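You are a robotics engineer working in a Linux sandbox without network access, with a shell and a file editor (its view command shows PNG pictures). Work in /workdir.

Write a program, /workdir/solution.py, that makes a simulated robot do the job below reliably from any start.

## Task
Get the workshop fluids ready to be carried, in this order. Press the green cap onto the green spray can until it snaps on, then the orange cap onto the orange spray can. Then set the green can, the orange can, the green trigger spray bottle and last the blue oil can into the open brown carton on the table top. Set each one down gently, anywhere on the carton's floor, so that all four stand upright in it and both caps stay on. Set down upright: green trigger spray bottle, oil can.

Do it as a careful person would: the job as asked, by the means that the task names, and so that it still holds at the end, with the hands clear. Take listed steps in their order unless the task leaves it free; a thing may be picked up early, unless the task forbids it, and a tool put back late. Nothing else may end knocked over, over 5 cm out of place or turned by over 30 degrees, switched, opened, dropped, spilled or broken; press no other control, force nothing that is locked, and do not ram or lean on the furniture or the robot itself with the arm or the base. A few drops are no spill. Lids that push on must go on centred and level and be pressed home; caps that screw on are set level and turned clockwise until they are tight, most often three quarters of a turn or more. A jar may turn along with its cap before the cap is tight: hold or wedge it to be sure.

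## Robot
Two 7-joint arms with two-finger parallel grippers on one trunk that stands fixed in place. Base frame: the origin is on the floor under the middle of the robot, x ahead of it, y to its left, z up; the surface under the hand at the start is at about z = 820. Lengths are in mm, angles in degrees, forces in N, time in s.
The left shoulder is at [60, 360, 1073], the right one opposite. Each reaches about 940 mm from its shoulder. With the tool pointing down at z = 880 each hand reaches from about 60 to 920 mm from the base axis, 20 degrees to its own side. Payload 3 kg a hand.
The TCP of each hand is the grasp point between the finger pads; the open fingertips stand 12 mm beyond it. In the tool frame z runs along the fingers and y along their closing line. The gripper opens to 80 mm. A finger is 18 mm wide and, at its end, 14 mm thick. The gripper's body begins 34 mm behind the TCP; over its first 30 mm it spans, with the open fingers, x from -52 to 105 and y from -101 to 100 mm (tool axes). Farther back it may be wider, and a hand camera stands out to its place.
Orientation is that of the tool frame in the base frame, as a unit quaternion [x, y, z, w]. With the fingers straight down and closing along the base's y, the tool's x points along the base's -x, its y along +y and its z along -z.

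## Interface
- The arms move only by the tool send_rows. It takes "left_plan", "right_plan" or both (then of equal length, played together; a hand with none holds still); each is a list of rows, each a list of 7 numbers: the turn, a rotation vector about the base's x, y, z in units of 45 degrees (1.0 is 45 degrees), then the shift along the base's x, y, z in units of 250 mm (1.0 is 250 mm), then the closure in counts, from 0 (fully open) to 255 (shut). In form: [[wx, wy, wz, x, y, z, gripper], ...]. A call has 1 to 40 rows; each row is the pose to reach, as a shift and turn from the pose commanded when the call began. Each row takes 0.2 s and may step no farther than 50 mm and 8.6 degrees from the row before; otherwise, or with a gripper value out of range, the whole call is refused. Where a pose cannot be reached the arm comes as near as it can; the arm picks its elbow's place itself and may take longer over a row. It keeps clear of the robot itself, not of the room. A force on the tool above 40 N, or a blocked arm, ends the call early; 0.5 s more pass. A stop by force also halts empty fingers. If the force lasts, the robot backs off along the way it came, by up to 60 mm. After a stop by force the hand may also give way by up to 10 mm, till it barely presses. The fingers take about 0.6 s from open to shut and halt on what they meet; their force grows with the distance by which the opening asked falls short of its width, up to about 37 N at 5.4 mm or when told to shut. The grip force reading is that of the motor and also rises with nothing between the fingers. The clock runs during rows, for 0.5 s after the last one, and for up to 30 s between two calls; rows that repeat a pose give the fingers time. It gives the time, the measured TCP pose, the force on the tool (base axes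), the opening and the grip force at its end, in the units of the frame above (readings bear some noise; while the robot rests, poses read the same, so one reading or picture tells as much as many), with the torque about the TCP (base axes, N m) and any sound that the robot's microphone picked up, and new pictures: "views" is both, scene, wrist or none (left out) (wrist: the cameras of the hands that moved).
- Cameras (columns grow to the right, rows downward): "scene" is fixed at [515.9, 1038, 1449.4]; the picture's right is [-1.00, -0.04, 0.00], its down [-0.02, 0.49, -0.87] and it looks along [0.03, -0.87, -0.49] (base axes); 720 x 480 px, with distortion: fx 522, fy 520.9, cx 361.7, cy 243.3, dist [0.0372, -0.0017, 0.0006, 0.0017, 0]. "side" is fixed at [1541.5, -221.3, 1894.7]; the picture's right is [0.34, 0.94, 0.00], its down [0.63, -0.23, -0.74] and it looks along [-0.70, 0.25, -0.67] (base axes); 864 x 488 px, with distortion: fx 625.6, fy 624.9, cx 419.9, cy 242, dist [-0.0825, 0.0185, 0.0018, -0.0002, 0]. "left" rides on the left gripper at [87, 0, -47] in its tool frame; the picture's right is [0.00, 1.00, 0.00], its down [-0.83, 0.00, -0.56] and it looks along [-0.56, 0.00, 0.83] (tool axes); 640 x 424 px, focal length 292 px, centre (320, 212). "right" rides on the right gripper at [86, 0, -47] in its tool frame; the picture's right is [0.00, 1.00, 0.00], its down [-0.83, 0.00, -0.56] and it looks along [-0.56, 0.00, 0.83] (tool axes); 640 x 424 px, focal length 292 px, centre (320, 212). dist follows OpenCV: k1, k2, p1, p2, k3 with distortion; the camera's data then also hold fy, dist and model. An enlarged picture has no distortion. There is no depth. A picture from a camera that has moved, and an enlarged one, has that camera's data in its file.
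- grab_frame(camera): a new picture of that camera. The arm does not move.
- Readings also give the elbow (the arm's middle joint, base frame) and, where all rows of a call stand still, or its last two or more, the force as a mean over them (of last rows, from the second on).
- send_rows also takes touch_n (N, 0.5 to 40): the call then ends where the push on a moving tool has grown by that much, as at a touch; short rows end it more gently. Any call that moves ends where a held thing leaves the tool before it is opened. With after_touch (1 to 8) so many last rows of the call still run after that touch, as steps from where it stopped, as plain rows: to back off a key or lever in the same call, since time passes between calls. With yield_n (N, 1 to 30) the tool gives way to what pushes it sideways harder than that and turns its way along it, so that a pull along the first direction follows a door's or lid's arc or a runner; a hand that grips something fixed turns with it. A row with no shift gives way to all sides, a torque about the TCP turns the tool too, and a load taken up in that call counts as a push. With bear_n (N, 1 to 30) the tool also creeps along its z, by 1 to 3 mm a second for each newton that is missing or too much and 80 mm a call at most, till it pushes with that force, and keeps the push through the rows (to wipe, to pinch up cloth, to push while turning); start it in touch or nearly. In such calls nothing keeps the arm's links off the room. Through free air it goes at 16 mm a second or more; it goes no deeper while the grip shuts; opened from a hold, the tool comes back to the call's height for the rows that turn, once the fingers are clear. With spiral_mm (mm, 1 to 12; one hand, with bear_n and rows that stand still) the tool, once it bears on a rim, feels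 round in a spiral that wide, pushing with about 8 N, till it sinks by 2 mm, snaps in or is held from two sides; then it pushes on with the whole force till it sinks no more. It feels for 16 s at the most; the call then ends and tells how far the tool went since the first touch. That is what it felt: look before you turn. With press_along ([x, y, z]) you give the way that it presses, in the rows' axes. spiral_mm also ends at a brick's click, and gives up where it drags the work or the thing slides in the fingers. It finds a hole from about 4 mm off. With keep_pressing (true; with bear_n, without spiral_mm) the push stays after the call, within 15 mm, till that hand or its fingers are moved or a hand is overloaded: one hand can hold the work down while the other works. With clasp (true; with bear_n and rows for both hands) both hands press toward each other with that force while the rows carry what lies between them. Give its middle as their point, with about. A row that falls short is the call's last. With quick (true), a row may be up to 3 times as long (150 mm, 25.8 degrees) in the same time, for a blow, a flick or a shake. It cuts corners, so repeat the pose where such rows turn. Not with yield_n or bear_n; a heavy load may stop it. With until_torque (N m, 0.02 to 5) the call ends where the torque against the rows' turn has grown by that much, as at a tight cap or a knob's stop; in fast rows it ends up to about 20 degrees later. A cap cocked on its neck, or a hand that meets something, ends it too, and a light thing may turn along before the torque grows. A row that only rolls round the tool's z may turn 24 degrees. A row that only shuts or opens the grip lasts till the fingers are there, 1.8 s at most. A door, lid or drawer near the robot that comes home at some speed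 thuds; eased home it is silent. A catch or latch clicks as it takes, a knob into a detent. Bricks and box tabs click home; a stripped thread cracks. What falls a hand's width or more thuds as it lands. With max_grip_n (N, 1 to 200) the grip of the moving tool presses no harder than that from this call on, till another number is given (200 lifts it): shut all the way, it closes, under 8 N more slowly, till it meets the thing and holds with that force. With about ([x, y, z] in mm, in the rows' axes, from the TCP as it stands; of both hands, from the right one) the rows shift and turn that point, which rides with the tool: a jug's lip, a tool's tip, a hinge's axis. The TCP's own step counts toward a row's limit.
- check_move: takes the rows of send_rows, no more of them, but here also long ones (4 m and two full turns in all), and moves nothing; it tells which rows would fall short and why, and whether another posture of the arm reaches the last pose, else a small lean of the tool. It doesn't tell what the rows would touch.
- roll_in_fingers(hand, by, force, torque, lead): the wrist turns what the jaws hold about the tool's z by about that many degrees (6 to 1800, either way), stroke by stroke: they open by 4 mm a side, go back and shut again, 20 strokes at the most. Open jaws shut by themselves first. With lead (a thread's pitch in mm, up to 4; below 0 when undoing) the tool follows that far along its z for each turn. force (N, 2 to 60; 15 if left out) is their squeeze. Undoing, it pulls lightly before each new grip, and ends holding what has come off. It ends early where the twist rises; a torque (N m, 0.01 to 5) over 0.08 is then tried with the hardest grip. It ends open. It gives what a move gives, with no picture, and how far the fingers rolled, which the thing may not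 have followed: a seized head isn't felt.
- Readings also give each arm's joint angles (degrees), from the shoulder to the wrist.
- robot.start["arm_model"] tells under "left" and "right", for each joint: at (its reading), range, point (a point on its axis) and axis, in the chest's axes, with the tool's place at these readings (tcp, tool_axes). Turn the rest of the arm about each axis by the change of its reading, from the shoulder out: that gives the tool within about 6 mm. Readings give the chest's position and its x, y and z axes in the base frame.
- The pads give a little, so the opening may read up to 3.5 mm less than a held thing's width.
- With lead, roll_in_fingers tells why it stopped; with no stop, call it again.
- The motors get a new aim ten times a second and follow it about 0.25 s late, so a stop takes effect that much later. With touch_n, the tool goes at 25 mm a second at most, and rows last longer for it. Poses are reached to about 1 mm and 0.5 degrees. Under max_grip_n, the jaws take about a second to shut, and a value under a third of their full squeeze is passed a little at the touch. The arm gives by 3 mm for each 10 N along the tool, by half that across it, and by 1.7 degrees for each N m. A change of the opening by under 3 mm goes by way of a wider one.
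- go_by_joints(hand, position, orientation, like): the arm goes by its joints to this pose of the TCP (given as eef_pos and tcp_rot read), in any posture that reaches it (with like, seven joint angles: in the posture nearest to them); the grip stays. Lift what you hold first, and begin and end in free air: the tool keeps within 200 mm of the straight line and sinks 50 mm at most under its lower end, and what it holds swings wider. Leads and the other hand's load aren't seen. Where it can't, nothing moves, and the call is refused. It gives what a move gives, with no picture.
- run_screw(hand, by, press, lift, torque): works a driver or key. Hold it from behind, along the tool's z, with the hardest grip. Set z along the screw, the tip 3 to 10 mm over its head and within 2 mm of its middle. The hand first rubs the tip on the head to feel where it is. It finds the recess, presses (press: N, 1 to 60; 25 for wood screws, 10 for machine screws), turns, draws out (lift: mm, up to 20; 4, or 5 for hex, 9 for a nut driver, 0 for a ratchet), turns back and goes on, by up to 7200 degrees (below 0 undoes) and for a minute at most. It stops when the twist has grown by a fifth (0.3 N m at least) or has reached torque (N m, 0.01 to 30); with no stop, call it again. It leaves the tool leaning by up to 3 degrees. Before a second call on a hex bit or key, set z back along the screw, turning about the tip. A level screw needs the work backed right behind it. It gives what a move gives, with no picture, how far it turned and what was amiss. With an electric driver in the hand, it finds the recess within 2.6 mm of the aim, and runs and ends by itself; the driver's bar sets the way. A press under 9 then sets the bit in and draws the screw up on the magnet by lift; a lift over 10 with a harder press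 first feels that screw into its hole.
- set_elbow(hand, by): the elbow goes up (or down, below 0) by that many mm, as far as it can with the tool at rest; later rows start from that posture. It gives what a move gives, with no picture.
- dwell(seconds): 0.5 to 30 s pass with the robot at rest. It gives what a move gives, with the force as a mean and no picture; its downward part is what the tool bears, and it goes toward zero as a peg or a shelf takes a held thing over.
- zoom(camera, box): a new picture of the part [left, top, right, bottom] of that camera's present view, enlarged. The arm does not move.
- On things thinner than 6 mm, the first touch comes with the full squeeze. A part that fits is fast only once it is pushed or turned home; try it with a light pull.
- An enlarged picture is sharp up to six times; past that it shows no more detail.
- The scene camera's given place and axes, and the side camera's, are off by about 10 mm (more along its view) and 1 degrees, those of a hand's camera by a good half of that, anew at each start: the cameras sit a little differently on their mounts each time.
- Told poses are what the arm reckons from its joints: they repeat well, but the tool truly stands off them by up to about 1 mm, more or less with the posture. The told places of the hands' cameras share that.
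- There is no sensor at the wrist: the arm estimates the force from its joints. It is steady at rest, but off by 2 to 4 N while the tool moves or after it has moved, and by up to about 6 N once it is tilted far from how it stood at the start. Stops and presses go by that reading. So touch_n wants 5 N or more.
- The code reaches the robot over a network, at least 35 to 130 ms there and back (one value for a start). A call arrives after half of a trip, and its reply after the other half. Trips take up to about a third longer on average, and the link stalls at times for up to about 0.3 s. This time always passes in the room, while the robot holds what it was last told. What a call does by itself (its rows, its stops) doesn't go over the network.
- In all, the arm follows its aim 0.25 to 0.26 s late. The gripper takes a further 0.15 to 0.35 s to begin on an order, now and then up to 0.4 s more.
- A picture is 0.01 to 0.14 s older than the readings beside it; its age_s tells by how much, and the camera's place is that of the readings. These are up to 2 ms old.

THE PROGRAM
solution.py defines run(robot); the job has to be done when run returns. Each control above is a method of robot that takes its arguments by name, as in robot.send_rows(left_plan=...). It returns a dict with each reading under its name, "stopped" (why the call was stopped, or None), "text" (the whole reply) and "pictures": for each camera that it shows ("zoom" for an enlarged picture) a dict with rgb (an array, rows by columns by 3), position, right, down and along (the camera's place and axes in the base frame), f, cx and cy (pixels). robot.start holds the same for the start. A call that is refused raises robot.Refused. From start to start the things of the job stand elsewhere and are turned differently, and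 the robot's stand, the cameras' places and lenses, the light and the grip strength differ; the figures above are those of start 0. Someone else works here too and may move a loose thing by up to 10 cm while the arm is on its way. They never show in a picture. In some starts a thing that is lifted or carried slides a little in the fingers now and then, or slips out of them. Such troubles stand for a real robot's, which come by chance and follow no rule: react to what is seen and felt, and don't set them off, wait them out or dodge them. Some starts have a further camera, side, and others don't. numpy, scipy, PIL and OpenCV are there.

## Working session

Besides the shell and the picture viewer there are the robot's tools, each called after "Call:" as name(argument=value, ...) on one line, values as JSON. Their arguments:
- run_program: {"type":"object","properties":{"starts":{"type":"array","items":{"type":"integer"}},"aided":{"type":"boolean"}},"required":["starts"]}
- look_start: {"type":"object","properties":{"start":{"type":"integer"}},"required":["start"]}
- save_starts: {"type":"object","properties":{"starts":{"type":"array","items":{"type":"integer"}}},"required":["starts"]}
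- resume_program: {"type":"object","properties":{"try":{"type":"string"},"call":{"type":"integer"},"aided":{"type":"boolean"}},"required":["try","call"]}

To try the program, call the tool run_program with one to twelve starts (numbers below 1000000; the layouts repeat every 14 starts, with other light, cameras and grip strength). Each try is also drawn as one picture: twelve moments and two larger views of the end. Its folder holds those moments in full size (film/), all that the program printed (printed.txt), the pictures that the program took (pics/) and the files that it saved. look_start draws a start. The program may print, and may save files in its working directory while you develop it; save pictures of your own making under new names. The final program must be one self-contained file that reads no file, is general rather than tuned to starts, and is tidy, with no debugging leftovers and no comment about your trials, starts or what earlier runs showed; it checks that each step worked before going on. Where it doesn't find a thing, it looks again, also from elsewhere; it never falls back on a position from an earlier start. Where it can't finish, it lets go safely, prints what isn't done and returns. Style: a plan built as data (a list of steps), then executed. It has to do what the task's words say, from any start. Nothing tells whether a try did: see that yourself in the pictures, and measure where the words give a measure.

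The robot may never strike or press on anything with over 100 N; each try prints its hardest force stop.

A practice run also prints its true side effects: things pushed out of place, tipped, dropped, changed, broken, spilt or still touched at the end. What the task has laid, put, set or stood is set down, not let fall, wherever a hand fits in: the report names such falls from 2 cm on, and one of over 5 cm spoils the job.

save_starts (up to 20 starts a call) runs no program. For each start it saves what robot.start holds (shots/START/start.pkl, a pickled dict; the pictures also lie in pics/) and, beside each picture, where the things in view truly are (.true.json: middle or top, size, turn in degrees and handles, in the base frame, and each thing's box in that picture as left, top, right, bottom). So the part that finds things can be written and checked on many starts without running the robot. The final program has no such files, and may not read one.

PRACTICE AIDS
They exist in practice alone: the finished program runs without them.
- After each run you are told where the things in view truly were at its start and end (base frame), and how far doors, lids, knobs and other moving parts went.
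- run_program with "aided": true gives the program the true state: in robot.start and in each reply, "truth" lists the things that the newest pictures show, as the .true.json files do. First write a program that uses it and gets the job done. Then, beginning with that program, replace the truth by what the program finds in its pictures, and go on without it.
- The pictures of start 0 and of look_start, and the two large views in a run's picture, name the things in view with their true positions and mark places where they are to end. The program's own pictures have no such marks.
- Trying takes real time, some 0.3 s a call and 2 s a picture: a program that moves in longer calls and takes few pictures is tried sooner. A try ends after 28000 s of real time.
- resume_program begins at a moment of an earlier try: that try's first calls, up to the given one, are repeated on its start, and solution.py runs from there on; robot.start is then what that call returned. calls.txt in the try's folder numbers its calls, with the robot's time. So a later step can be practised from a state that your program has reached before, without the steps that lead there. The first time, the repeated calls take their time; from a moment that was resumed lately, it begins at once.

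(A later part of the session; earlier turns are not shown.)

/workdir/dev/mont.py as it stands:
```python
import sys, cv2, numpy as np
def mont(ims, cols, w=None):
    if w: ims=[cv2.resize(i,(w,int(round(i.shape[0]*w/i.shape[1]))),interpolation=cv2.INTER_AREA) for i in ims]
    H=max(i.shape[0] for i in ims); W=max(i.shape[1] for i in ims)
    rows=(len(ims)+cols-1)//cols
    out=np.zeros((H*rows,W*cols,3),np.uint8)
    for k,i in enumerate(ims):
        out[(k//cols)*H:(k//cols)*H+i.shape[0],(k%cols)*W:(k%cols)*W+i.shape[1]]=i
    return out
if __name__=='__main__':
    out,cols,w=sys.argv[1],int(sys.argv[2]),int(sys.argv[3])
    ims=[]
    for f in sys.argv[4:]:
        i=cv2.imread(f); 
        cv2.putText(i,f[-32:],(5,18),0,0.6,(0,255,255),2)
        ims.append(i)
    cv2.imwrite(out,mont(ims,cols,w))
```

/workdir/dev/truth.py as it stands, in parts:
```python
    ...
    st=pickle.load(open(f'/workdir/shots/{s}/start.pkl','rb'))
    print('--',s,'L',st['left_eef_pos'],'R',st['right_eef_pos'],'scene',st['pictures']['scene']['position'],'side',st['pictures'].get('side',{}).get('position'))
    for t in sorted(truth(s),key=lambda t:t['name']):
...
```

View /workdir/dev/m1.png

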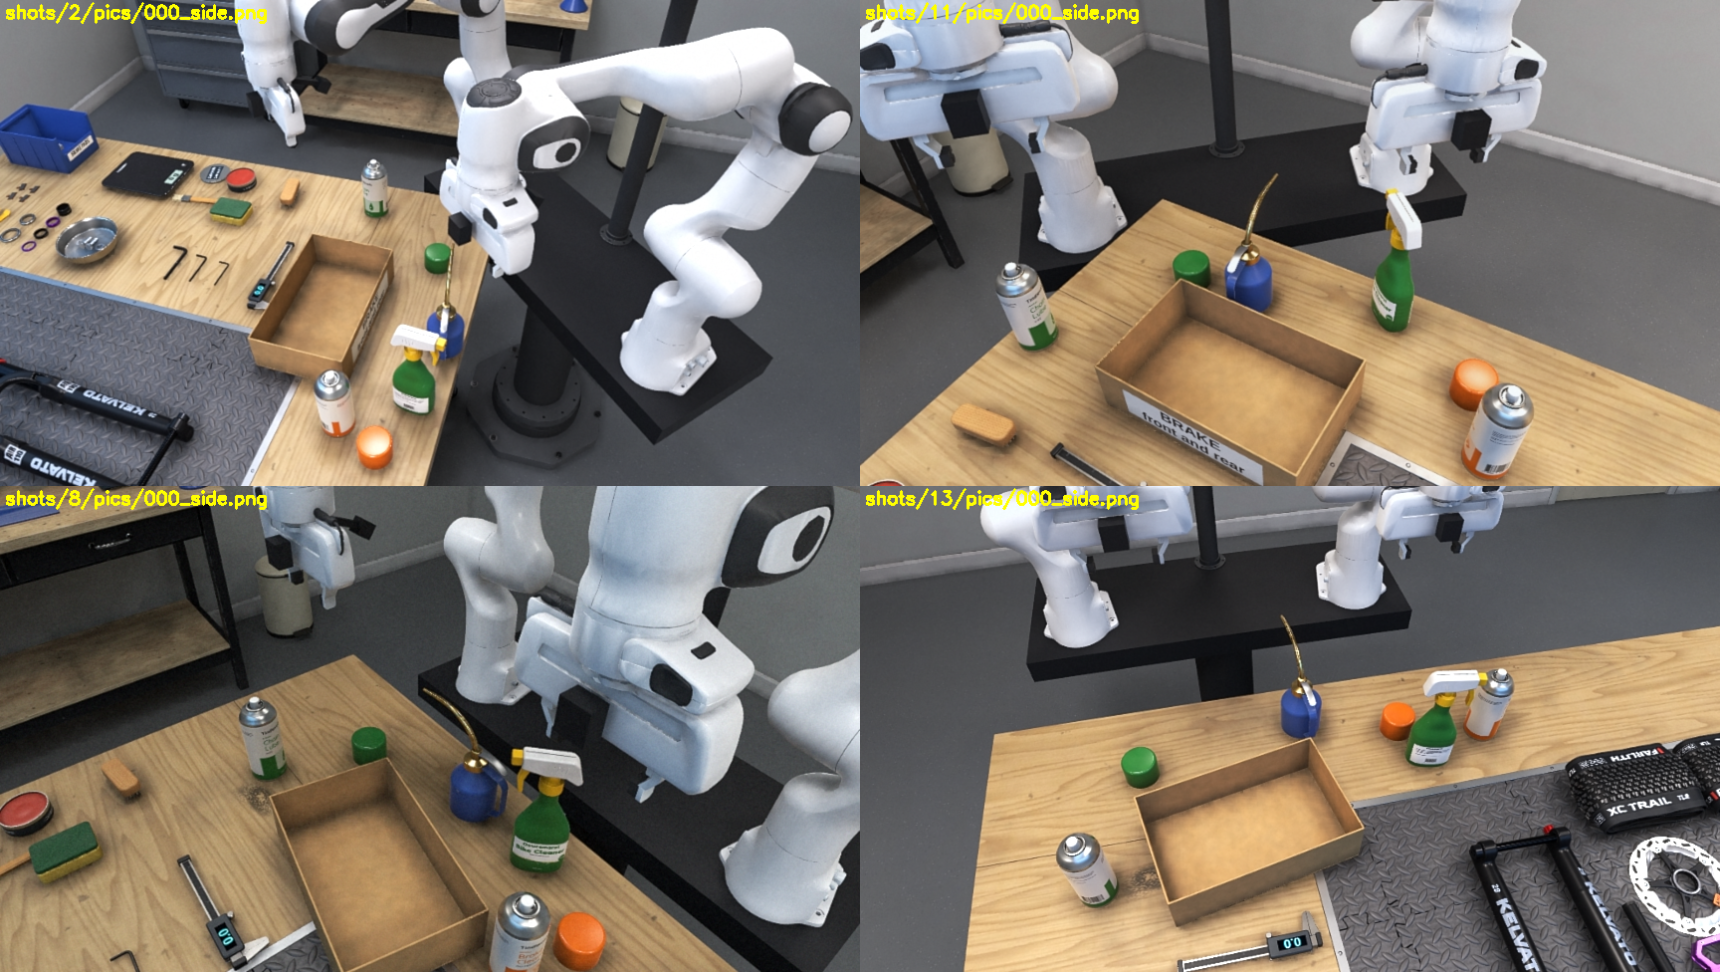

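View /workdir/dev/m2.png

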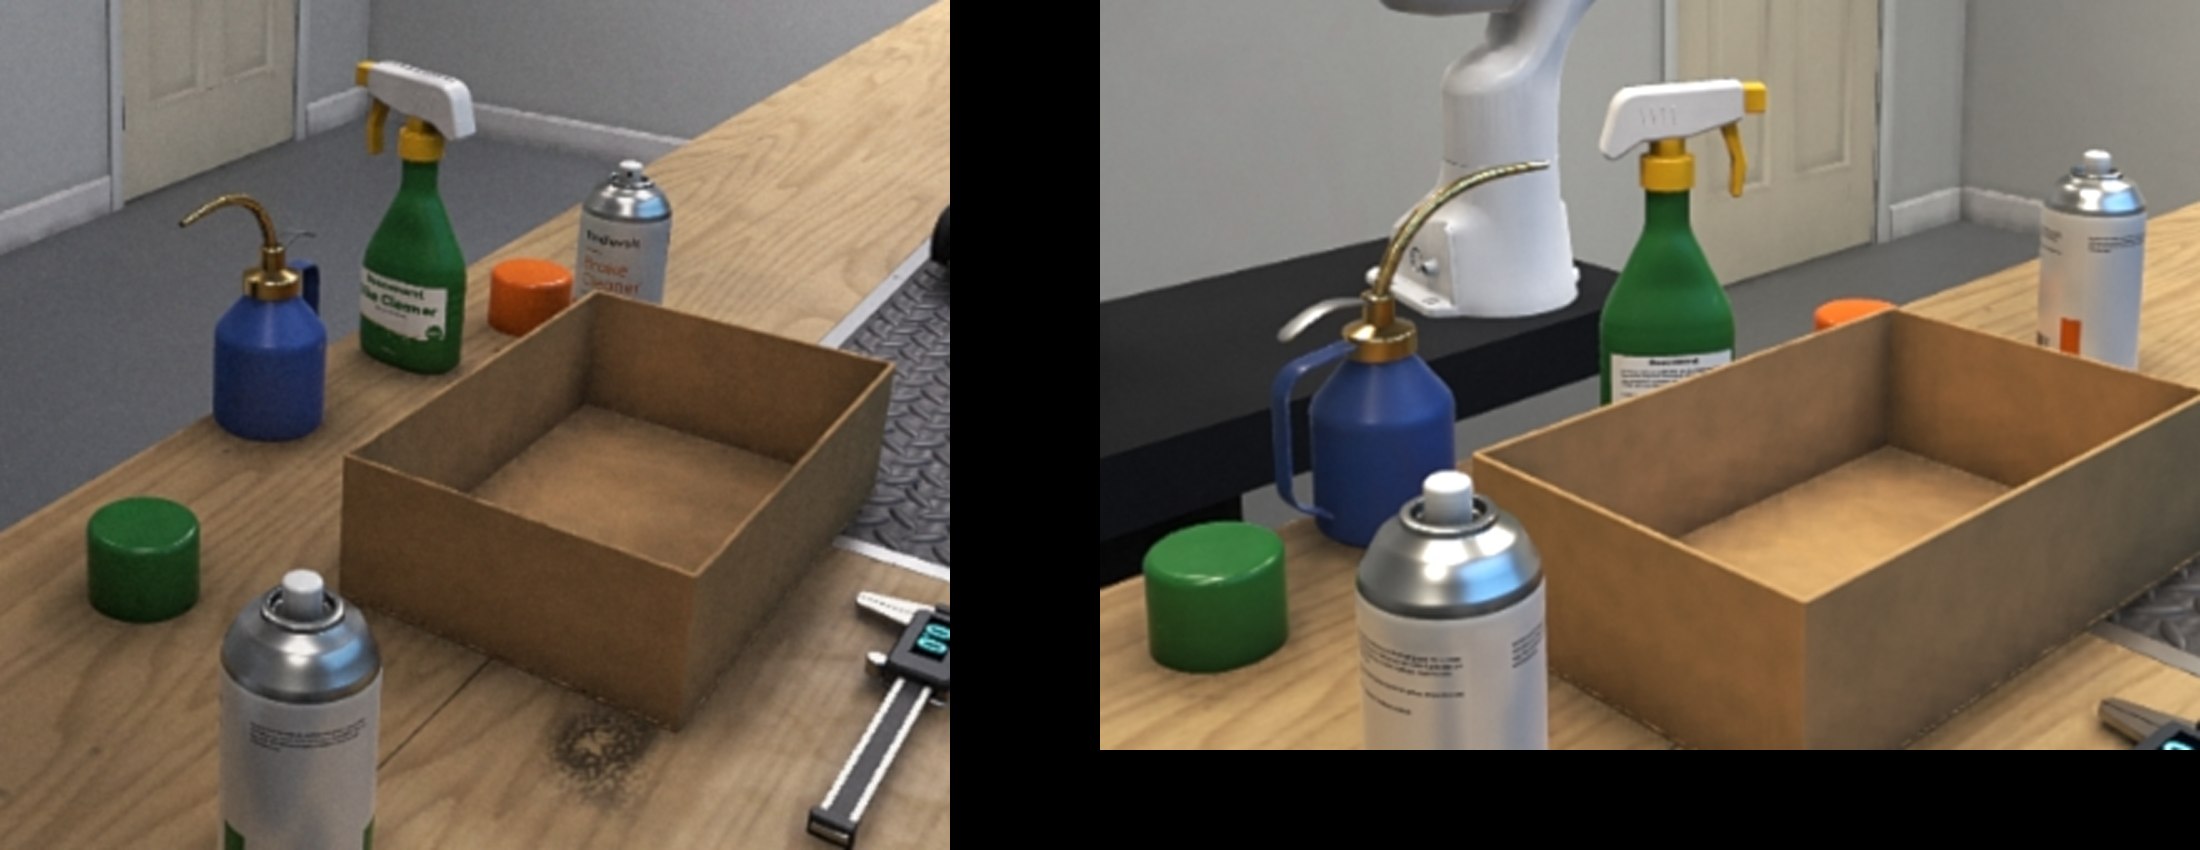

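```bash
cd /workdir; cat > dev/base.py <<'E'
import numpy as np, cv2, pickle, time, os
from scipy.spatial.transform import Rotation as Rot
DOWN=np.diag([-1.,1.,-1.])
def Rz(a): return Rot.from_euler('z',a,degrees=True).as_matrix()
def Ry(a): return Rot.from_euler('y',a,degrees=True).as_matrix()
def tool(az,tilt=0): return Rz(az)@Ry(-tilt)@DOWN
class B:
    def __init__(s,robot):
        s.r=robot; s.last=robot.start; s.grip={'left':0,'right':0}; s.log=[]
    def pose(s,h): return np.array(s.last[h+'_eef_pos']),Rot.from_quat(s.last[h+'_tcp_rot']).as_matrix()
    def move(s,h,p=None,R=None,grip=None,step=40,hold=1,**kw):
        p0,R0=s.pose(h)
        p=p0 if p is None else np.array(p,float); R=R0 if R is None else R
        if grip is not None: s.grip[h]=grip
        w=Rot.from_matrix(R@R0.T).as_rotvec(degrees=True); d=p-p0
        n=int(max(1,np.ceil(max(np.linalg.norm(d)/step,np.linalg.norm(w)/7))))
        rows=[[*(w*k/n/45),*(d*k/n/250),s.grip[h]] for k in range(1,n+1)]
        rows+=[rows[-1]]*hold
        s.last=s.r.send_rows(**{h+'_plan':[[float(a) for a in r] for r in rows]},**kw)
        return s.last
    def rep(s,h,tag=''):
        l=s.last
        print(tag,'t',l['clock'],l[h+'_eef_pos'],'F',l[h+'_contact_force'],'T',l[h+'_torque'],'w',l[h+'_grip_width'],l[h+'_finger_force'],'q',l[h+'_joint angles'],l['stopped'],[x for x in l['text'].split('\n') if not x.startswith(('left_','right_','clock','chest'))])
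    def shot(s,cam,box=None,tag=''):
        r=s.r.grab_frame(camera=cam) if box is None else s.r.zoom(camera=cam,box=[float(b) for b in box])
        pic=r['pictures']['zoom' if box is not None else cam]
        s.log.append(dict(tag=tag,cam=cam,pic=pic,read={k:v for k,v in r.items() if k!='pictures'},last={k:v for k,v in s.last.items() if k not in('pictures','arm_model')}))
        return pic
    def save(s): pickle.dump(s.log,open('log.pkl','wb'))
def proj(pic,P):
    d=np.asarray(P,float)-pic['position']
    z=d@pic['along']
    return np.stack([pic['cx']+pic['f']*(d@pic['right'])/z,pic['cy']+pic['f']*(d@pic['down'])/z],-1)
E
cat > dev/e1.py <<'E'
def run(robot):
    print(os.getcwd(), os.path.exists('/workdir/dev/base.py'), [m for m in dir(robot) if not m.startswith('_')])
    b=B(robot)
    T={t['name']+str(i):t for i,t in enumerate(robot.start['truth'])} if isinstance(robot.start['truth'],list) else robot.start['truth']
    print(str(T)[:600])
    def zoomat(cam,P,half,tag):
        pic=robot.start['pictures'][cam] if cam in('scene','side') else b.shot(cam,tag=tag)
        c=proj(pic,P); z=(np.array(P)-pic['position'])@pic['along']; r=half*pic['f']/z
        H,W=pic['rgb'].shape[:2]
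        z=b.shot(cam,[max(0,c[0]-r*1.5),max(0,c[1]-r),min(W,c[0]+r*1.5),min(H,c[1]+r)],tag=tag+'_z')
        print(tag,z['rgb'].shape,z['f'],z['cx'],z['cy'],list(z))
    zoomat('scene',[536,-90,913],120,'oil')
    zoomat('scene',[572,78,932],130,'bottle')
    zoomat('scene',[696,334,901],100,'can')
    zoomat('scene',[586,-250,843],60,'cap')
    zoomat('side',[536,-90,913],120,'oil')
    zoomat('side',np.array(robot.start['right_eef_pos'])+[0,0,60],160,'hand')
    r=robot.check_move(right_plan=[[0,0,0,1.2,0,0,0]]); print(r)
    b.move('right',[536,-115,1130],tool(0,-34)); b.rep('right')
    zoomat('right',[536,-90,913],140,'oiltop')
    b.move('right',[330,-110,960],tool(0,45)); b.rep('right')
    zoomat('right',[536,-90,913],120,'oilside')
    b.move('right',[330,-110,1150],tool(0,0)); b.rep('right')
    b.move('right',[700,-400,1100],tool(90,0)); b.rep('right')
    zoomat('scene',[700,-400,1160],160,'hand')
    zoomat('side',[700,-400,1160],160,'hand')
    b.save()
E
cat dev/base.py dev/e1.py > solution.py
```

```text
(no output)
```

Call:
run_program(starts=[3], aided=true)

```text
start 3: the program ran to its end; ended at 13 s after 17 calls; force stops 0; side effects: none; picture: runs/002_start3/film.png
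truly, at the start (base frame, mm): chain lube can middle [813.0, -285.0, 901.0], turned -106.0 degrees; brake cleaner can middle [696.0, 334.0, 901.0], turned -170.0 degrees; empty brake carton middle [766.0, 0.0, 865.0], turned -90.0 degrees; spray bottle middle [572.0, 78.0, 932.0], turned -127.0 degrees; oil can middle [536.0, -90.0, 913.0], turned -90.0 degrees; spray bottle trigger middle [591.0, 102.0, 1000.0], turned to -0.0 degrees (shut 0.0, open 20.0); lid middle [586.0, -250.0, 843.0], turned -90.0 degrees; lid middle [576.0, 250.0, 843.0], turned -90.0 degrees
truly, at the end (base frame, mm): chain lube can middle [813.0, -285.0, 901.0], turned -106.0 degrees; brake cleaner can middle [696.0, 334.0, 901.0], turned -170.0 degrees; empty brake carton middle [766.0, 0.0, 865.0], turned -90.0 degrees; spray bottle middle [572.0, 78.0, 932.0], turned -127.0 degrees; oil can middle [536.0, -90.0, 913.0], turned -90.0 degrees; spray bottle trigger middle [591.0, 102.0, 1000.0], turned to -0.0 degrees (shut 0.0, open 20.0); lid middle [586.0, -250.0, 843.0], turned -90.0 degrees; lid middle [576.0, 250.0, 843.0], turned -90.0 degrees; parts brush middle [1060.0, -390.0, 837.0], turned -80.0 degrees
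truly, parts that move: spray bottle trigger turns from 0 (shut) to 20 (open) degrees: -0 at the start, -0 to -0 on the way, -0 at the end
centre': [813.0, -285.0, 901.0], 'size': [66.0, 66.0, 162.0], 'yaw': -106.0, 'tilt': 0, 'foot_top_z': [820.0, 981.0]}, {'name': 'brake cleaner can', 'centre': [696.0, 334.0, 901.0], 'size': [66.0, 66.0, 162.0], 'yaw': -170.0, 'tilt': 0, 'foot_top_z': [820.0, 981.0]}, {'name': 'empty brake carton', 'centre': [766.0, 0.0, 865.0], 'size': [320.0, 200.0, 90.0], 'yaw': -90.0, 'tilt': 0, 'foot_top_z': [820.0, 910.0]}, {'name': 'spray bottle', 'centre': [572.0, 78.0, 932.0], 'size': [99.0, 52.0, 225.0], 'yaw': -127.0, 'tilt': 0, 'foot_top_z': [820.0, 1045.0]}, {'name': 'oil can', 'centre': [536.0, -90.0, 913.0], 'size': [186.0, 78.0, 186.0], 'yaw': -90.0, 'tilt': 0, 'foot_top_z': [820.0, 1006.0], 'handles': [[536.0, -181.0, 880.0]]}, {'name': 'spray bottle trigger', 'centre': [591.0, 102.0, 1000.0], 'handles': [[595.0, 108.0, 995.0]], 'moves': 'turns', 'axis': [-0.8, 0.6, 0.0], 'pivot': [588.0, 99.0, 1023.0], 'now': -0.0, 'shut_open': [0.0, 20.0]}, {'name': 'lid', 'centre': [586.0, -250.0, 843.0], 'size': [66.0, 66.0, 46.0], 'yaw': -90.0, 'tilt': 0, 'foot_top_z': [820.0, 865.0]}, {'name': 'lid', 'centre': [576.0, 250.0, 843.0], 'size': [66.0, 66.0, 46.0], 'yaw': -90.0, 'tilt': 0, 'foot_top_z': [820.0, 865.0]}], 'pictures': {}}
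 t 2.2 [535.7, -114.5, 1129.5] F [1.1, -1.3, 0.7] T [0.03, -0.02, -0.05] w 80.0 0.0 q [13.3, 17.2, 10.3, 85.9, 10.6, 108.0, 24.6] None ["right joints allow a turn about the tool's z of: [100.0, -240.0]"]
oiltop (424, 640, 3) 460.6 283.7 147.1 ['position', 'right', 'down', 'along', 'f', 'cx', 'cy', 'age_s', 'rgb']
 t 6.8 [330.2, -110.4, 960.2] F [-0.4, -2.0, 3.0] T [0.26, 0.07, 0.01] w 80.0 0.0 q [-5.3, -54.7, 88.0, 171.5, 61.7, 11.3, 23.7] None ["right joints allow a turn about the tool's z of: [100.0, -240.0]"]
oilside (424, 640, 3) 527.8 284.2 147.9 ['position', 'right', 'down', 'along', 'f', 'cx', 'cy', 'age_s', 'rgb']
 t 9.3 [329.7, -110.7, 1150.0] F [1.3, -0.8, 1.3] T [0.01, 0.11, -0.04] w 80.0 0.1 q [-11.4, -49.0, 40.5, 138.4, 29.7, 83.8, 13.9] None ["right joints allow a turn about the tool's z of: [140.0, -310.0]"]
 t 12.8 [700.7, -399.7, 1099.9] F [-0.6, -0.6, 1.1] T [0.14, -0.13, -0.06] w 80.0 0.0 q [-22.3, 16.6, 21.4, 93.5, -6.3, 71.2, -89.5] None ["right joints allow a turn about the tool's z of: [210.0, -120.0]"]
hand (482, 720, 3) 840.4 475.0 316.4 ['position', 'right', 'down', 'along', 'f', 'cx', 'cy', 'age_s', 'rgb']
hand (486, 864, 3) 788.2 238.9 144.0 ['position', 'right', 'down', 'along', 'f', 'cx', 'cy', 'age_s', 'rgb']
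```

```bash
cd /workdir; ls runs/002_start3 runs/002_start3/pics; head -c 900 runs/002_start3/printed.txt | head -1; cat runs/002_start3/calls.txt | cut -c1-160; python3 - <<'E'
import pickle,sys,cv2
sys.path.insert(0,'/workdir/dev')
from mont import mont
L=pickle.load(open('/workdir/runs/002_start3/log.pkl','rb'))
ims=[l['pic']['rgb'][...,::-1].copy() for l in L if l['tag'].endswith('_z')]
print([ (l['tag'],l['pic']['rgb'].shape) for l in L])
cv2.imwrite('/workdir/dev/m1.png',mont(ims,3,640))
E
```

```text
runs/002_start3:
calls.txt
film
film.png
log.pkl
pics
printed.txt
solution.py

runs/002_start3/pics:
000_left.json
000_left.png
000_right.json
000_right.png
000_scene.json
000_scene.png
000_side.json
000_side.png
001_zoom.json
001_zoom.png
002_zoom.json
002_zoom.png
003_zoom.json
003_zoom.png
004_zoom.json
004_zoom.png
005_zoom.json
005_zoom.png
006_zoom.json
006_zoom.png
009_right.json
009_right.png
010_zoom.json
010_zoom.png
013_right.json
013_right.png
014_zoom.json
014_zoom.png
018_zoom.json
018_zoom.png
019_zoom.json
019_zoom.png
/workdir/runs/002_start3 True ['Refused', 'start']
1 0.1 s zoom
2 0.1 s zoom
3 0.2 s zoom
4 0.3 s zoom
5 0.3 s zoom
6 0.4 s zoom
7 0.5 s check_move
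8 2.2 s send_rows
9 2.3 s grab_frame
10 2.4 s zoom
11 6.8 s send_rows
12 7.1 s grab_frame
13 7.2 s zoom
14 9.3 s send_rows
15 12.8 s send_rows
16 12.9 s zoom
17 13.0 s zoom
[('oil_z', (482, 720, 3)), ('bottle_z', (482, 720, 3)), ('can_z', (482, 720, 3)), ('cap_z', (482, 720, 3)), ('oil_z', (486, 864, 3)), ('hand_z', (486, 864, 3)), ('oiltop', (424, 640, 3)), ('oiltop_z', (424, 640, 3)), ('oilside', (424, 640, 3)), ('oilside_z', (424, 640, 3)), ('hand_z', (482, 720, 3)), ('hand_z', (486, 864, 3))]
```

View /workdir/dev/m1.png

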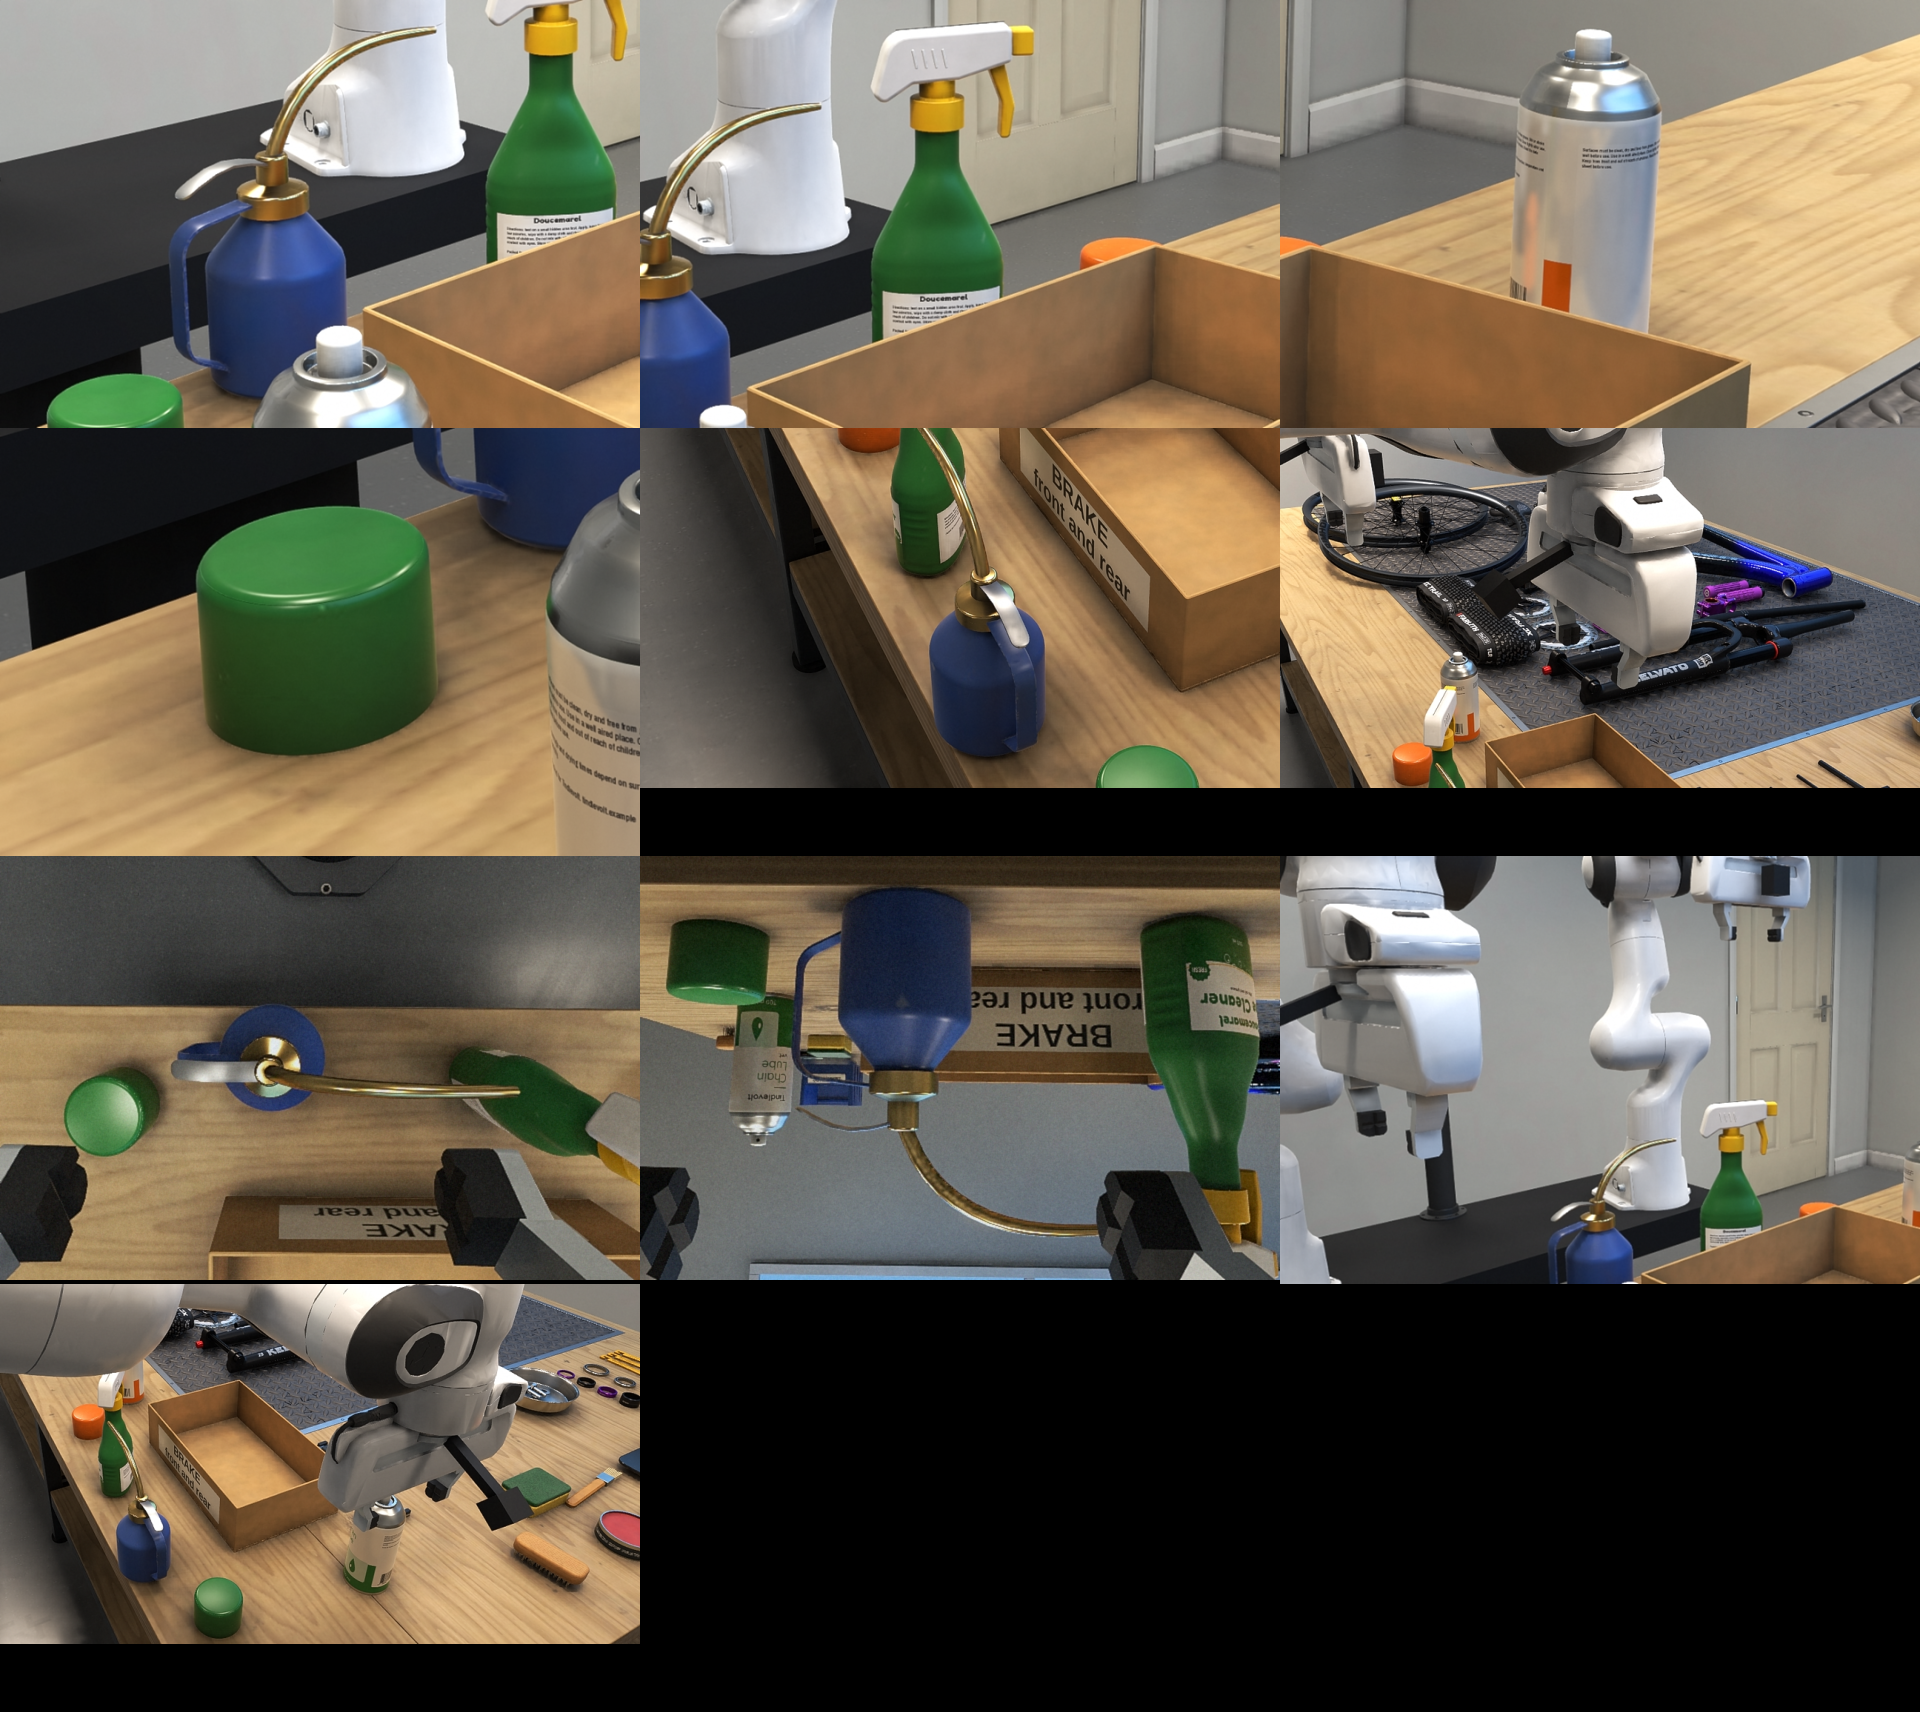

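```bash
cd /workdir; cat > dev/e2.py <<'E'
def run(robot):
    b=B(robot); h='right'
    def tr(tag):
        r=robot.grab_frame(camera='scene')
        print(tag,[(t['name'][:5],t['centre'],t.get('tilt'),t.get('foot_top_z')) for t in r['truth']['things'] if t['name'] in('lid','chain lube can')])
    b.move(h,[586,-250,930],tool(90)); b.rep(h); b.shot(h,tag='overcap')
    b.move(h,[586,-250,846],tool(90),step=20); b.rep(h); b.shot(h,tag='atcap')
    b.move(h,grip=255); b.rep(h,'shut'); b.shot(h,tag='heldcap')
    b.move(h,[586,-250,1080],tool(90)); b.rep(h)
    b.move(h,[813,-285,1040],tool(90),hold=3); b.rep(h); b.shot(h,tag='overcan')
    b.move(h,[813,-285,995],tool(90),hold=3); b.rep(h); tr('a')
    b.move(h,[813,-285,955],tool(90),step=3,touch_n=6); b.rep(h,'touch'); tr('b')
    b.shot('scene',[200,300,400,480],tag='touch_z')
    for k in range(12):
        b.last=robot.send_rows(right_plan=[[0,0,0,0,0,-1.5/250,255]]*3); b.rep(h,'push')
        if b.last['stopped'] or abs(b.last[h+'_contact_force'][2])>33: break
    tr('c')
    b.shot('scene',[200,300,400,480],tag='pressed_z'); b.shot(h,tag='pressed')
    b.move(h,np.array(b.last[h+'_eef_pos'])+[0,0,40],step=8,hold=3); b.rep(h,'lift'); tr('d')
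    b.move(h,np.array(b.last[h+'_eef_pos'])+[0,0,80],hold=3); b.rep(h,'lift'); tr('d')
    b.shot(h,tag='lifted')
    b.move(h,[740,-110,1100],hold=3); b.rep(h,'carry'); tr('e')
    b.move(h,[740,-110,1000],hold=3); b.rep(h,'carry'); tr('e')
    b.move(h,[740,-110,950],step=3,touch_n=6); b.rep(h,'touch'); tr('f')
    b.move(h,grip=0); b.rep(h,'open')
    b.move(h,np.array(b.last[h+'_eef_pos'])+[0,0,100],hold=3); b.rep(h,'lift'); tr('g')
    b.shot('scene',[300,230,520,400],tag='end_z')
    b.save()
E
cat dev/base.py dev/e2.py > solution.py
```

```text
(no output)
```

Call:
run_program(starts=[3], aided=true)

```text
start 3: the program crashed; ended at 13 s after 11 calls; force stops 0; side effects: can/cap is still touched; picture: runs/003_start3/film.png
truly, at the start (base frame, mm): chain lube can middle [813.0, -285.0, 901.0], turned -106.0 degrees; brake cleaner can middle [696.0, 334.0, 901.0], turned -170.0 degrees; empty brake carton middle [766.0, 0.0, 865.0], turned -90.0 degrees; spray bottle middle [572.0, 78.0, 932.0], turned -127.0 degrees; oil can middle [536.0, -90.0, 913.0], turned -90.0 degrees; spray bottle trigger middle [591.0, 102.0, 1000.0], turned to -0.0 degrees (shut 0.0, open 20.0); lid middle [586.0, -250.0, 843.0], turned -90.0 degrees; lid middle [576.0, 250.0, 843.0], turned -90.0 degrees
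truly, at the end (base frame, mm): chain lube can middle [813.0, -285.0, 901.0], turned -106.0 degrees; brake cleaner can middle [696.0, 334.0, 901.0], turned -170.0 degrees; empty brake carton middle [766.0, 0.0, 865.0], turned -90.0 degrees; spray bottle middle [572.0, 78.0, 932.0], turned -127.0 degrees; oil can middle [536.0, -90.0, 913.0], turned -90.0 degrees; lid middle [813.0, -285.0, 992.0], turned -90.0 degrees; spray bottle trigger middle [591.0, 102.0, 1000.0], turned to -0.0 degrees (shut 0.0, open 20.0); slide gauge middle [937.0, -110.0, 826.0], turned -90.0 degrees; parts brush middle [1060.0, -390.0, 837.0], turned -80.0 degrees; sliding jaw middle [954.0, -49.0, 828.0], slid to 0.0 (shut 0.0, open 125.0); 4 mm hex key middle [1086.0, -80.0, 822.0], turned -90.0 degrees; sponge middle [1180.0, -280.0, 836.0]; 5 mm hex key middle [1151.0, -80.0, 822.0], turned -90.0 degrees; lid middle [576.0, 250.0, 843.0], turned -90.0 degrees
truly, parts that move: spray bottle trigger turns from 0 (shut) to 20 (open) degrees: -0 at the start, -0 to -0 on the way, -0 at the end; sliding jaw slides from 0 (shut) to 125 (open) mm: 0 at the start, 0 to 0 on the way, 0 at the end
 t 3.4 [585.6, -249.5, 929.4] F [1.2, -0.8, 1.0] T [0.16, 0.08, 0.03] w 80.0 0.0 q [5.5, 9.7, 6.3, 129.2, -1.2, 41.3, -77.3] None ["right joints allow a turn about the tool's z of: [200.0, -130.0]"]
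 t 5.2 [586.4, -250.2, 846.4] F [-2.0, -1.1, 2.3] T [0.2, -0.12, -0.01] w 80.0 0.0 q [6.1, 19.7, 5.5, 130.0, -4.0, 30.3, -75.3] None ["right joints allow a turn about the tool's z of: [240.0, -170.0]"]
shut t 7.1 [586.4, -250.1, 846.4] F [-2.1, -0.7, 1.5] T [0.2, -0.12, -0.04] w 65.5 34.5 q [6.1, 19.7, 5.5, 130.0, -4.0, 30.3, -75.3] None ["right joints allow a turn about the tool's z of: [240.0, -170.0]"]
 t 9.2 [585.4, -250.0, 1080.0] F [1.9, -1.5, 1.4] T [0.19, 0.14, -0.12] w 65.5 33.8 q [4.7, -2.0, 7.0, 119.5, 0.3, 62.8, -78.4] None ["right joints allow a turn about the tool's z of: [190.0, -130.0]"]
 t 11.5 [813.5, -285.5, 1039.9] F [0.3, 0.1, 1.4] T [0.07, 0.07, -0.07] w 65.5 34.0 q [2.9, 43.1, 4.6, 59.2, -3.3, 77.7, -83.1] None ["right joints allow a turn about the tool's z of: [210.0, -130.0]"]
 t 13.2 [813.1, -285.0, 995.3] F [0.3, -1.7, 1.4] T [0.27, 0.01, -0.05] w 65.5 33.6 q [2.8, 43.8, 4.7, 64.6, -3.5, 71.6, -82.9] None ["right joints allow a turn about the tool's z of: [210.0, -130.0]"]
Traceback (most recent call last):
  File "solution.py", line 44, in run
    b.move(h,[813,-285,995],tool(90),hold=3); b.rep(h); tr('a')
                                                        ~~^^^^^
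  File "solution.py", line 38, in tr
    print(tag,[(t['name'][:5],t['centre'],t.get('tilt'),t.get('foot_top_z')) for t in r['truth']['things'] if t['name'] in('lid','chain lube can')])
                                                                                      ~~~~~~~~~~^^^^^^^^^^
TypeError: list indices must be integers or slices, not str
```

```bash
cd /workdir; sed -i "s/r\['truth'\]\['things'\]/r['truth']/" dev/e2.py; sed -i "s/if not x.startswith(('left_','right_','clock','chest'))/if not x.startswith(('left_','right_','clock','chest','left joints','right joints'))/" dev/base.py; cat dev/base.py dev/e2.py > solution.py
```

```text
(no output)
```

Call:
run_program(starts=[3], aided=true)

```text
start 3: the program ran to its end; ended at 44 s after 44 calls; force stops 0; side effects: none; picture: runs/004_start3/film.png
truly, at the start (base frame, mm): chain lube can middle [813.0, -285.0, 901.0], turned -106.0 degrees; brake cleaner can middle [696.0, 334.0, 901.0], turned -170.0 degrees; empty brake carton middle [766.0, 0.0, 865.0], turned -90.0 degrees; spray bottle middle [572.0, 78.0, 932.0], turned -127.0 degrees; oil can middle [536.0, -90.0, 913.0], turned -90.0 degrees; spray bottle trigger middle [591.0, 102.0, 1000.0], turned to -0.0 degrees (shut 0.0, open 20.0); lid middle [586.0, -250.0, 843.0], turned -90.0 degrees; lid middle [576.0, 250.0, 843.0], turned -90.0 degrees
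truly, at the end (base frame, mm): chain lube can middle [740.0, -111.0, 904.0], turned -106.0 degrees; brake cleaner can middle [696.0, 334.0, 901.0], turned -170.0 degrees; empty brake carton middle [766.0, 0.0, 865.0], turned -90.0 degrees; spray bottle middle [572.0, 78.0, 932.0], turned -127.0 degrees; oil can middle [536.0, -90.0, 913.0], turned -90.0 degrees; lid middle [740.0, -111.0, 976.0], turned -90.0 degrees; spray bottle trigger middle [591.0, 102.0, 1000.0], turned to -0.0 degrees (shut 0.0, open 20.0); slide gauge middle [937.0, -110.0, 826.0], turned -90.0 degrees; sliding jaw middle [954.0, -49.0, 828.0], slid to 0.0 (shut 0.0, open 125.0); lid middle [576.0, 250.0, 843.0], turned -90.0 degrees; 4 mm hex key middle [1086.0, -80.0, 822.0], turned -90.0 degrees
truly, parts that move: spray bottle trigger turns from 0 (shut) to 20 (open) degrees: -0 at the start, -0 to -0 on the way, -0 at the end; sliding jaw slides from 0 (shut) to 125 (open) mm: 0 at the start, 0 to 0 on the way, 0 at the end
5, 44.6, 4.9, 66.2, -3.6, 69.0, -82.8] None []
c [('chain', [813.0, -285.0, 901.0], 0, [820.0, 981.0]), ('lid', [813.0, -285.0, 973.0], 0, [950.0, 996.0]), ('lid', [576.0, 250.0, 843.0], 0, [820.0, 865.0])]
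lift t 32.1 [813.3, -284.5, 999.1] F [0.8, -1.3, -2.6] T [0.17, 0.08, -0.13] w 65.5 33.9 q [2.5, 43.7, 5.1, 64.3, -3.5, 72.0, -82.8] None []
d [('chain', [813.0, -286.0, 924.0], 0, [843.0, 1005.0]), ('lid', [813.0, -286.0, 996.0], 0, [973.0, 1019.0]), ('lid', [576.0, 250.0, 843.0], 0, [820.0, 865.0])]
lift t 33.7 [813.5, -284.8, 1078.7] F [0.3, -1.8, -2.1] T [0.16, -0.04, -0.06] w 65.5 34.3 q [2.8, 43.8, 5.4, 52.4, -3.6, 83.8, -83.1] None []
d [('chain', [813.0, -286.0, 1003.0], 0, [923.0, 1084.0]), ('lid', [813.0, -286.0, 1076.0], 0, [1053.0, 1098.0]), ('lid', [576.0, 250.0, 843.0], 0, [820.0, 865.0])]
carry t 36.0 [739.8, -109.9, 1100.1] F [0.8, -0.7, -1.1] T [0.05, -0.08, -0.02] w 65.5 34.1 q [14.2, 33.7, 8.9, 66.4, -4.9, 80.1, -67.6] None []
e [('chain', [739.0, -111.0, 1025.0], 0, [944.0, 1106.0]), ('lid', [740.0, -111.0, 1097.0], 0, [1074.0, 1120.0]), ('lid', [576.0, 250.0, 843.0], 0, [820.0, 865.0])]
carry t 37.9 [740.5, -110.3, 1000.2] F [1.8, -0.9, -0.6] T [0.15, 0.14, -0.08] w 65.5 34.3 q [13.6, 35.8, 8.8, 77.7, -5.5, 66.7, -67.1] None []
e [('chain', [740.0, -111.0, 925.0], 0, [844.0, 1006.0]), ('lid', [740.0, -111.0, 997.0], 0, [974.0, 1020.0]), ('lid', [576.0, 250.0, 843.0], 0, [820.0, 865.0])]
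touch t 40.4 [740.1, -109.9, 979.1] F [0.4, -2.8, 1.1] T [0.26, -0.1, -0.04] w 65.5 33.6 q [13.6, 36.7, 8.8, 79.3, -5.7, 64.2, -66.9] stopped in row 10 (right hand): the force on the tool changed by as much as was asked; the commanded pose now lies on the row's line, as far along as the tool got ["stopped in row 10 (right hand): the force on the tool changed by as much as was asked; the commanded pose now lies on the row's line, as far along as the tool got"]
f [('chain', [740.0, -111.0, 904.0], 0, [823.0, 985.0]), ('lid', [740.0, -111.0, 976.0], 0, [953.0, 999.0]), ('lid', [576.0, 250.0, 843.0], 0, [820.0, 865.0])]
open t 41.8 [740.2, -109.8, 979.2] F [0.6, -2.6, 2.9] T [0.27, -0.04, -0.07] w 79.6 0.0 q [13.6, 36.7, 8.8, 79.3, -5.7, 64.2, -66.9] None []
lift t 43.6 [739.8, -110.4, 1079.0] F [0.6, -1.2, 2.6] T [0.15, 0.01, -0.01] w 79.6 0.0 q [13.8, 33.9, 9.3, 69.1, -5.4, 77.5, -67.3] None []
g [('chain', [740.0, -111.0, 904.0], 0, [823.0, 984.0]), ('lid', [740.0, -111.0, 976.0], 0, [953.0, 999.0]), ('lid', [576.0, 250.0, 843.0], 0, [820.0, 865.0])]
```

```bash
cd /workdir; grep -E "^(touch|push|b )" runs/004_start3/printed.txt | sed 's/ q \[[^]]*\]//' | cut -c1-260; cat > dev/showlog.py <<'E'
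import pickle,sys,cv2
sys.path.insert(0,'/workdir/dev')
from mont import mont
L=pickle.load(open(sys.argv[1]+'/log.pkl','rb'))
tags=sys.argv[4:]
ims=[]
for l in L:
    if any(l['tag'].startswith(t) for t in tags):
        i=l['pic']['rgb'][...,::-1].copy(); cv2.putText(i,l['tag'],(5,22),0,0.8,(0,255,255),2); ims.append(i)
cv2.imwrite('/workdir/dev/m1.png',mont(ims,int(sys.argv[2]),int(sys.argv[3])))
E
python3 dev/showlog.py runs/004_start3 3 520 overcap atcap heldcap overcan touch pressed_z
```

```text
touch t 15.7 [813.0, -284.7, 977.4] F [0.7, -0.1, 1.8] T [0.06, 0.07, -0.02] w 65.5 34.0 stopped in row 9 (right hand): the force on the tool changed by as much as was asked; the commanded pose now lies on the row's line, as far along as the tool got ["stopped
b [('chain', [813.0, -285.0, 901.0], 0, [820.0, 982.0]), ('lid', [813.0, -286.0, 974.0], 0, [951.0, 997.0]), ('lid', [576.0, 250.0, 843.0], 0, [820.0, 865.0])]
push t 17.0 [813.1, -284.7, 977.3] F [-0.2, 0.6, 4.0] T [-0.06, 0.05, -0.08] w 65.5 34.0 None []
push t 18.1 [813.1, -284.6, 977.2] F [-0.7, 0.6, 5.5] T [-0.09, 0.04, -0.07] w 65.5 33.9 None []
push t 19.3 [813.2, -284.6, 977.2] F [-0.8, 0.5, 7.0] T [-0.1, 0.05, -0.08] w 65.5 33.8 None []
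push t 20.4 [813.4, -284.5, 977.1] F [-1.7, 0.1, 10.2] T [-0.05, 0.06, -0.06] w 65.5 33.4 None []
push t 21.6 [813.2, -284.6, 977.0] F [-1.1, 1.7, 11.2] T [-0.13, 0.02, -0.06] w 65.5 33.8 None []
push t 22.8 [813.2, -284.4, 976.2] F [-2.3, 1.4, 14.0] T [-0.2, 0.29, 0.02] w 65.5 33.6 None ['heard: snap']
push t 23.9 [813.3, -284.4, 976.2] F [-2.2, 2.2, 15.3] T [-0.16, 0.33, -0.02] w 65.5 34.4 None []
push t 25.1 [813.2, -284.4, 976.2] F [-0.9, 1.8, 17.5] T [-0.23, 0.21, -0.03] w 65.5 34.1 None []
push t 26.2 [813.3, -284.4, 976.2] F [-3.1, 2.2, 19.2] T [-0.17, 0.25, -0.04] w 65.5 34.5 None []
push t 27.4 [813.4, -284.4, 976.2] F [-4.3, 2.5, 22.7] T [-0.26, 0.38, -0.01] w 65.5 33.7 None []
push t 28.6 [813.3, -284.3, 976.2] F [-2.4, 1.1, 23.7] T [-0.2, 0.4, 0.05] w 65.5 33.9 None []
push t 29.7 [813.3, -284.3, 976.2] F [-3.6, 1.2, 26.9] T [-0.22, 0.43, 0.03] w 65.5 34.1 None []
touch t 40.4 [740.1, -109.9, 979.1] F [0.4, -2.8, 1.1] T [0.26, -0.1, -0.04] w 65.5 33.6 stopped in row 10 (right hand): the force on the tool changed by as much as was asked; the commanded pose now lies on the row's line, as far along as the tool got ["stoppe
```

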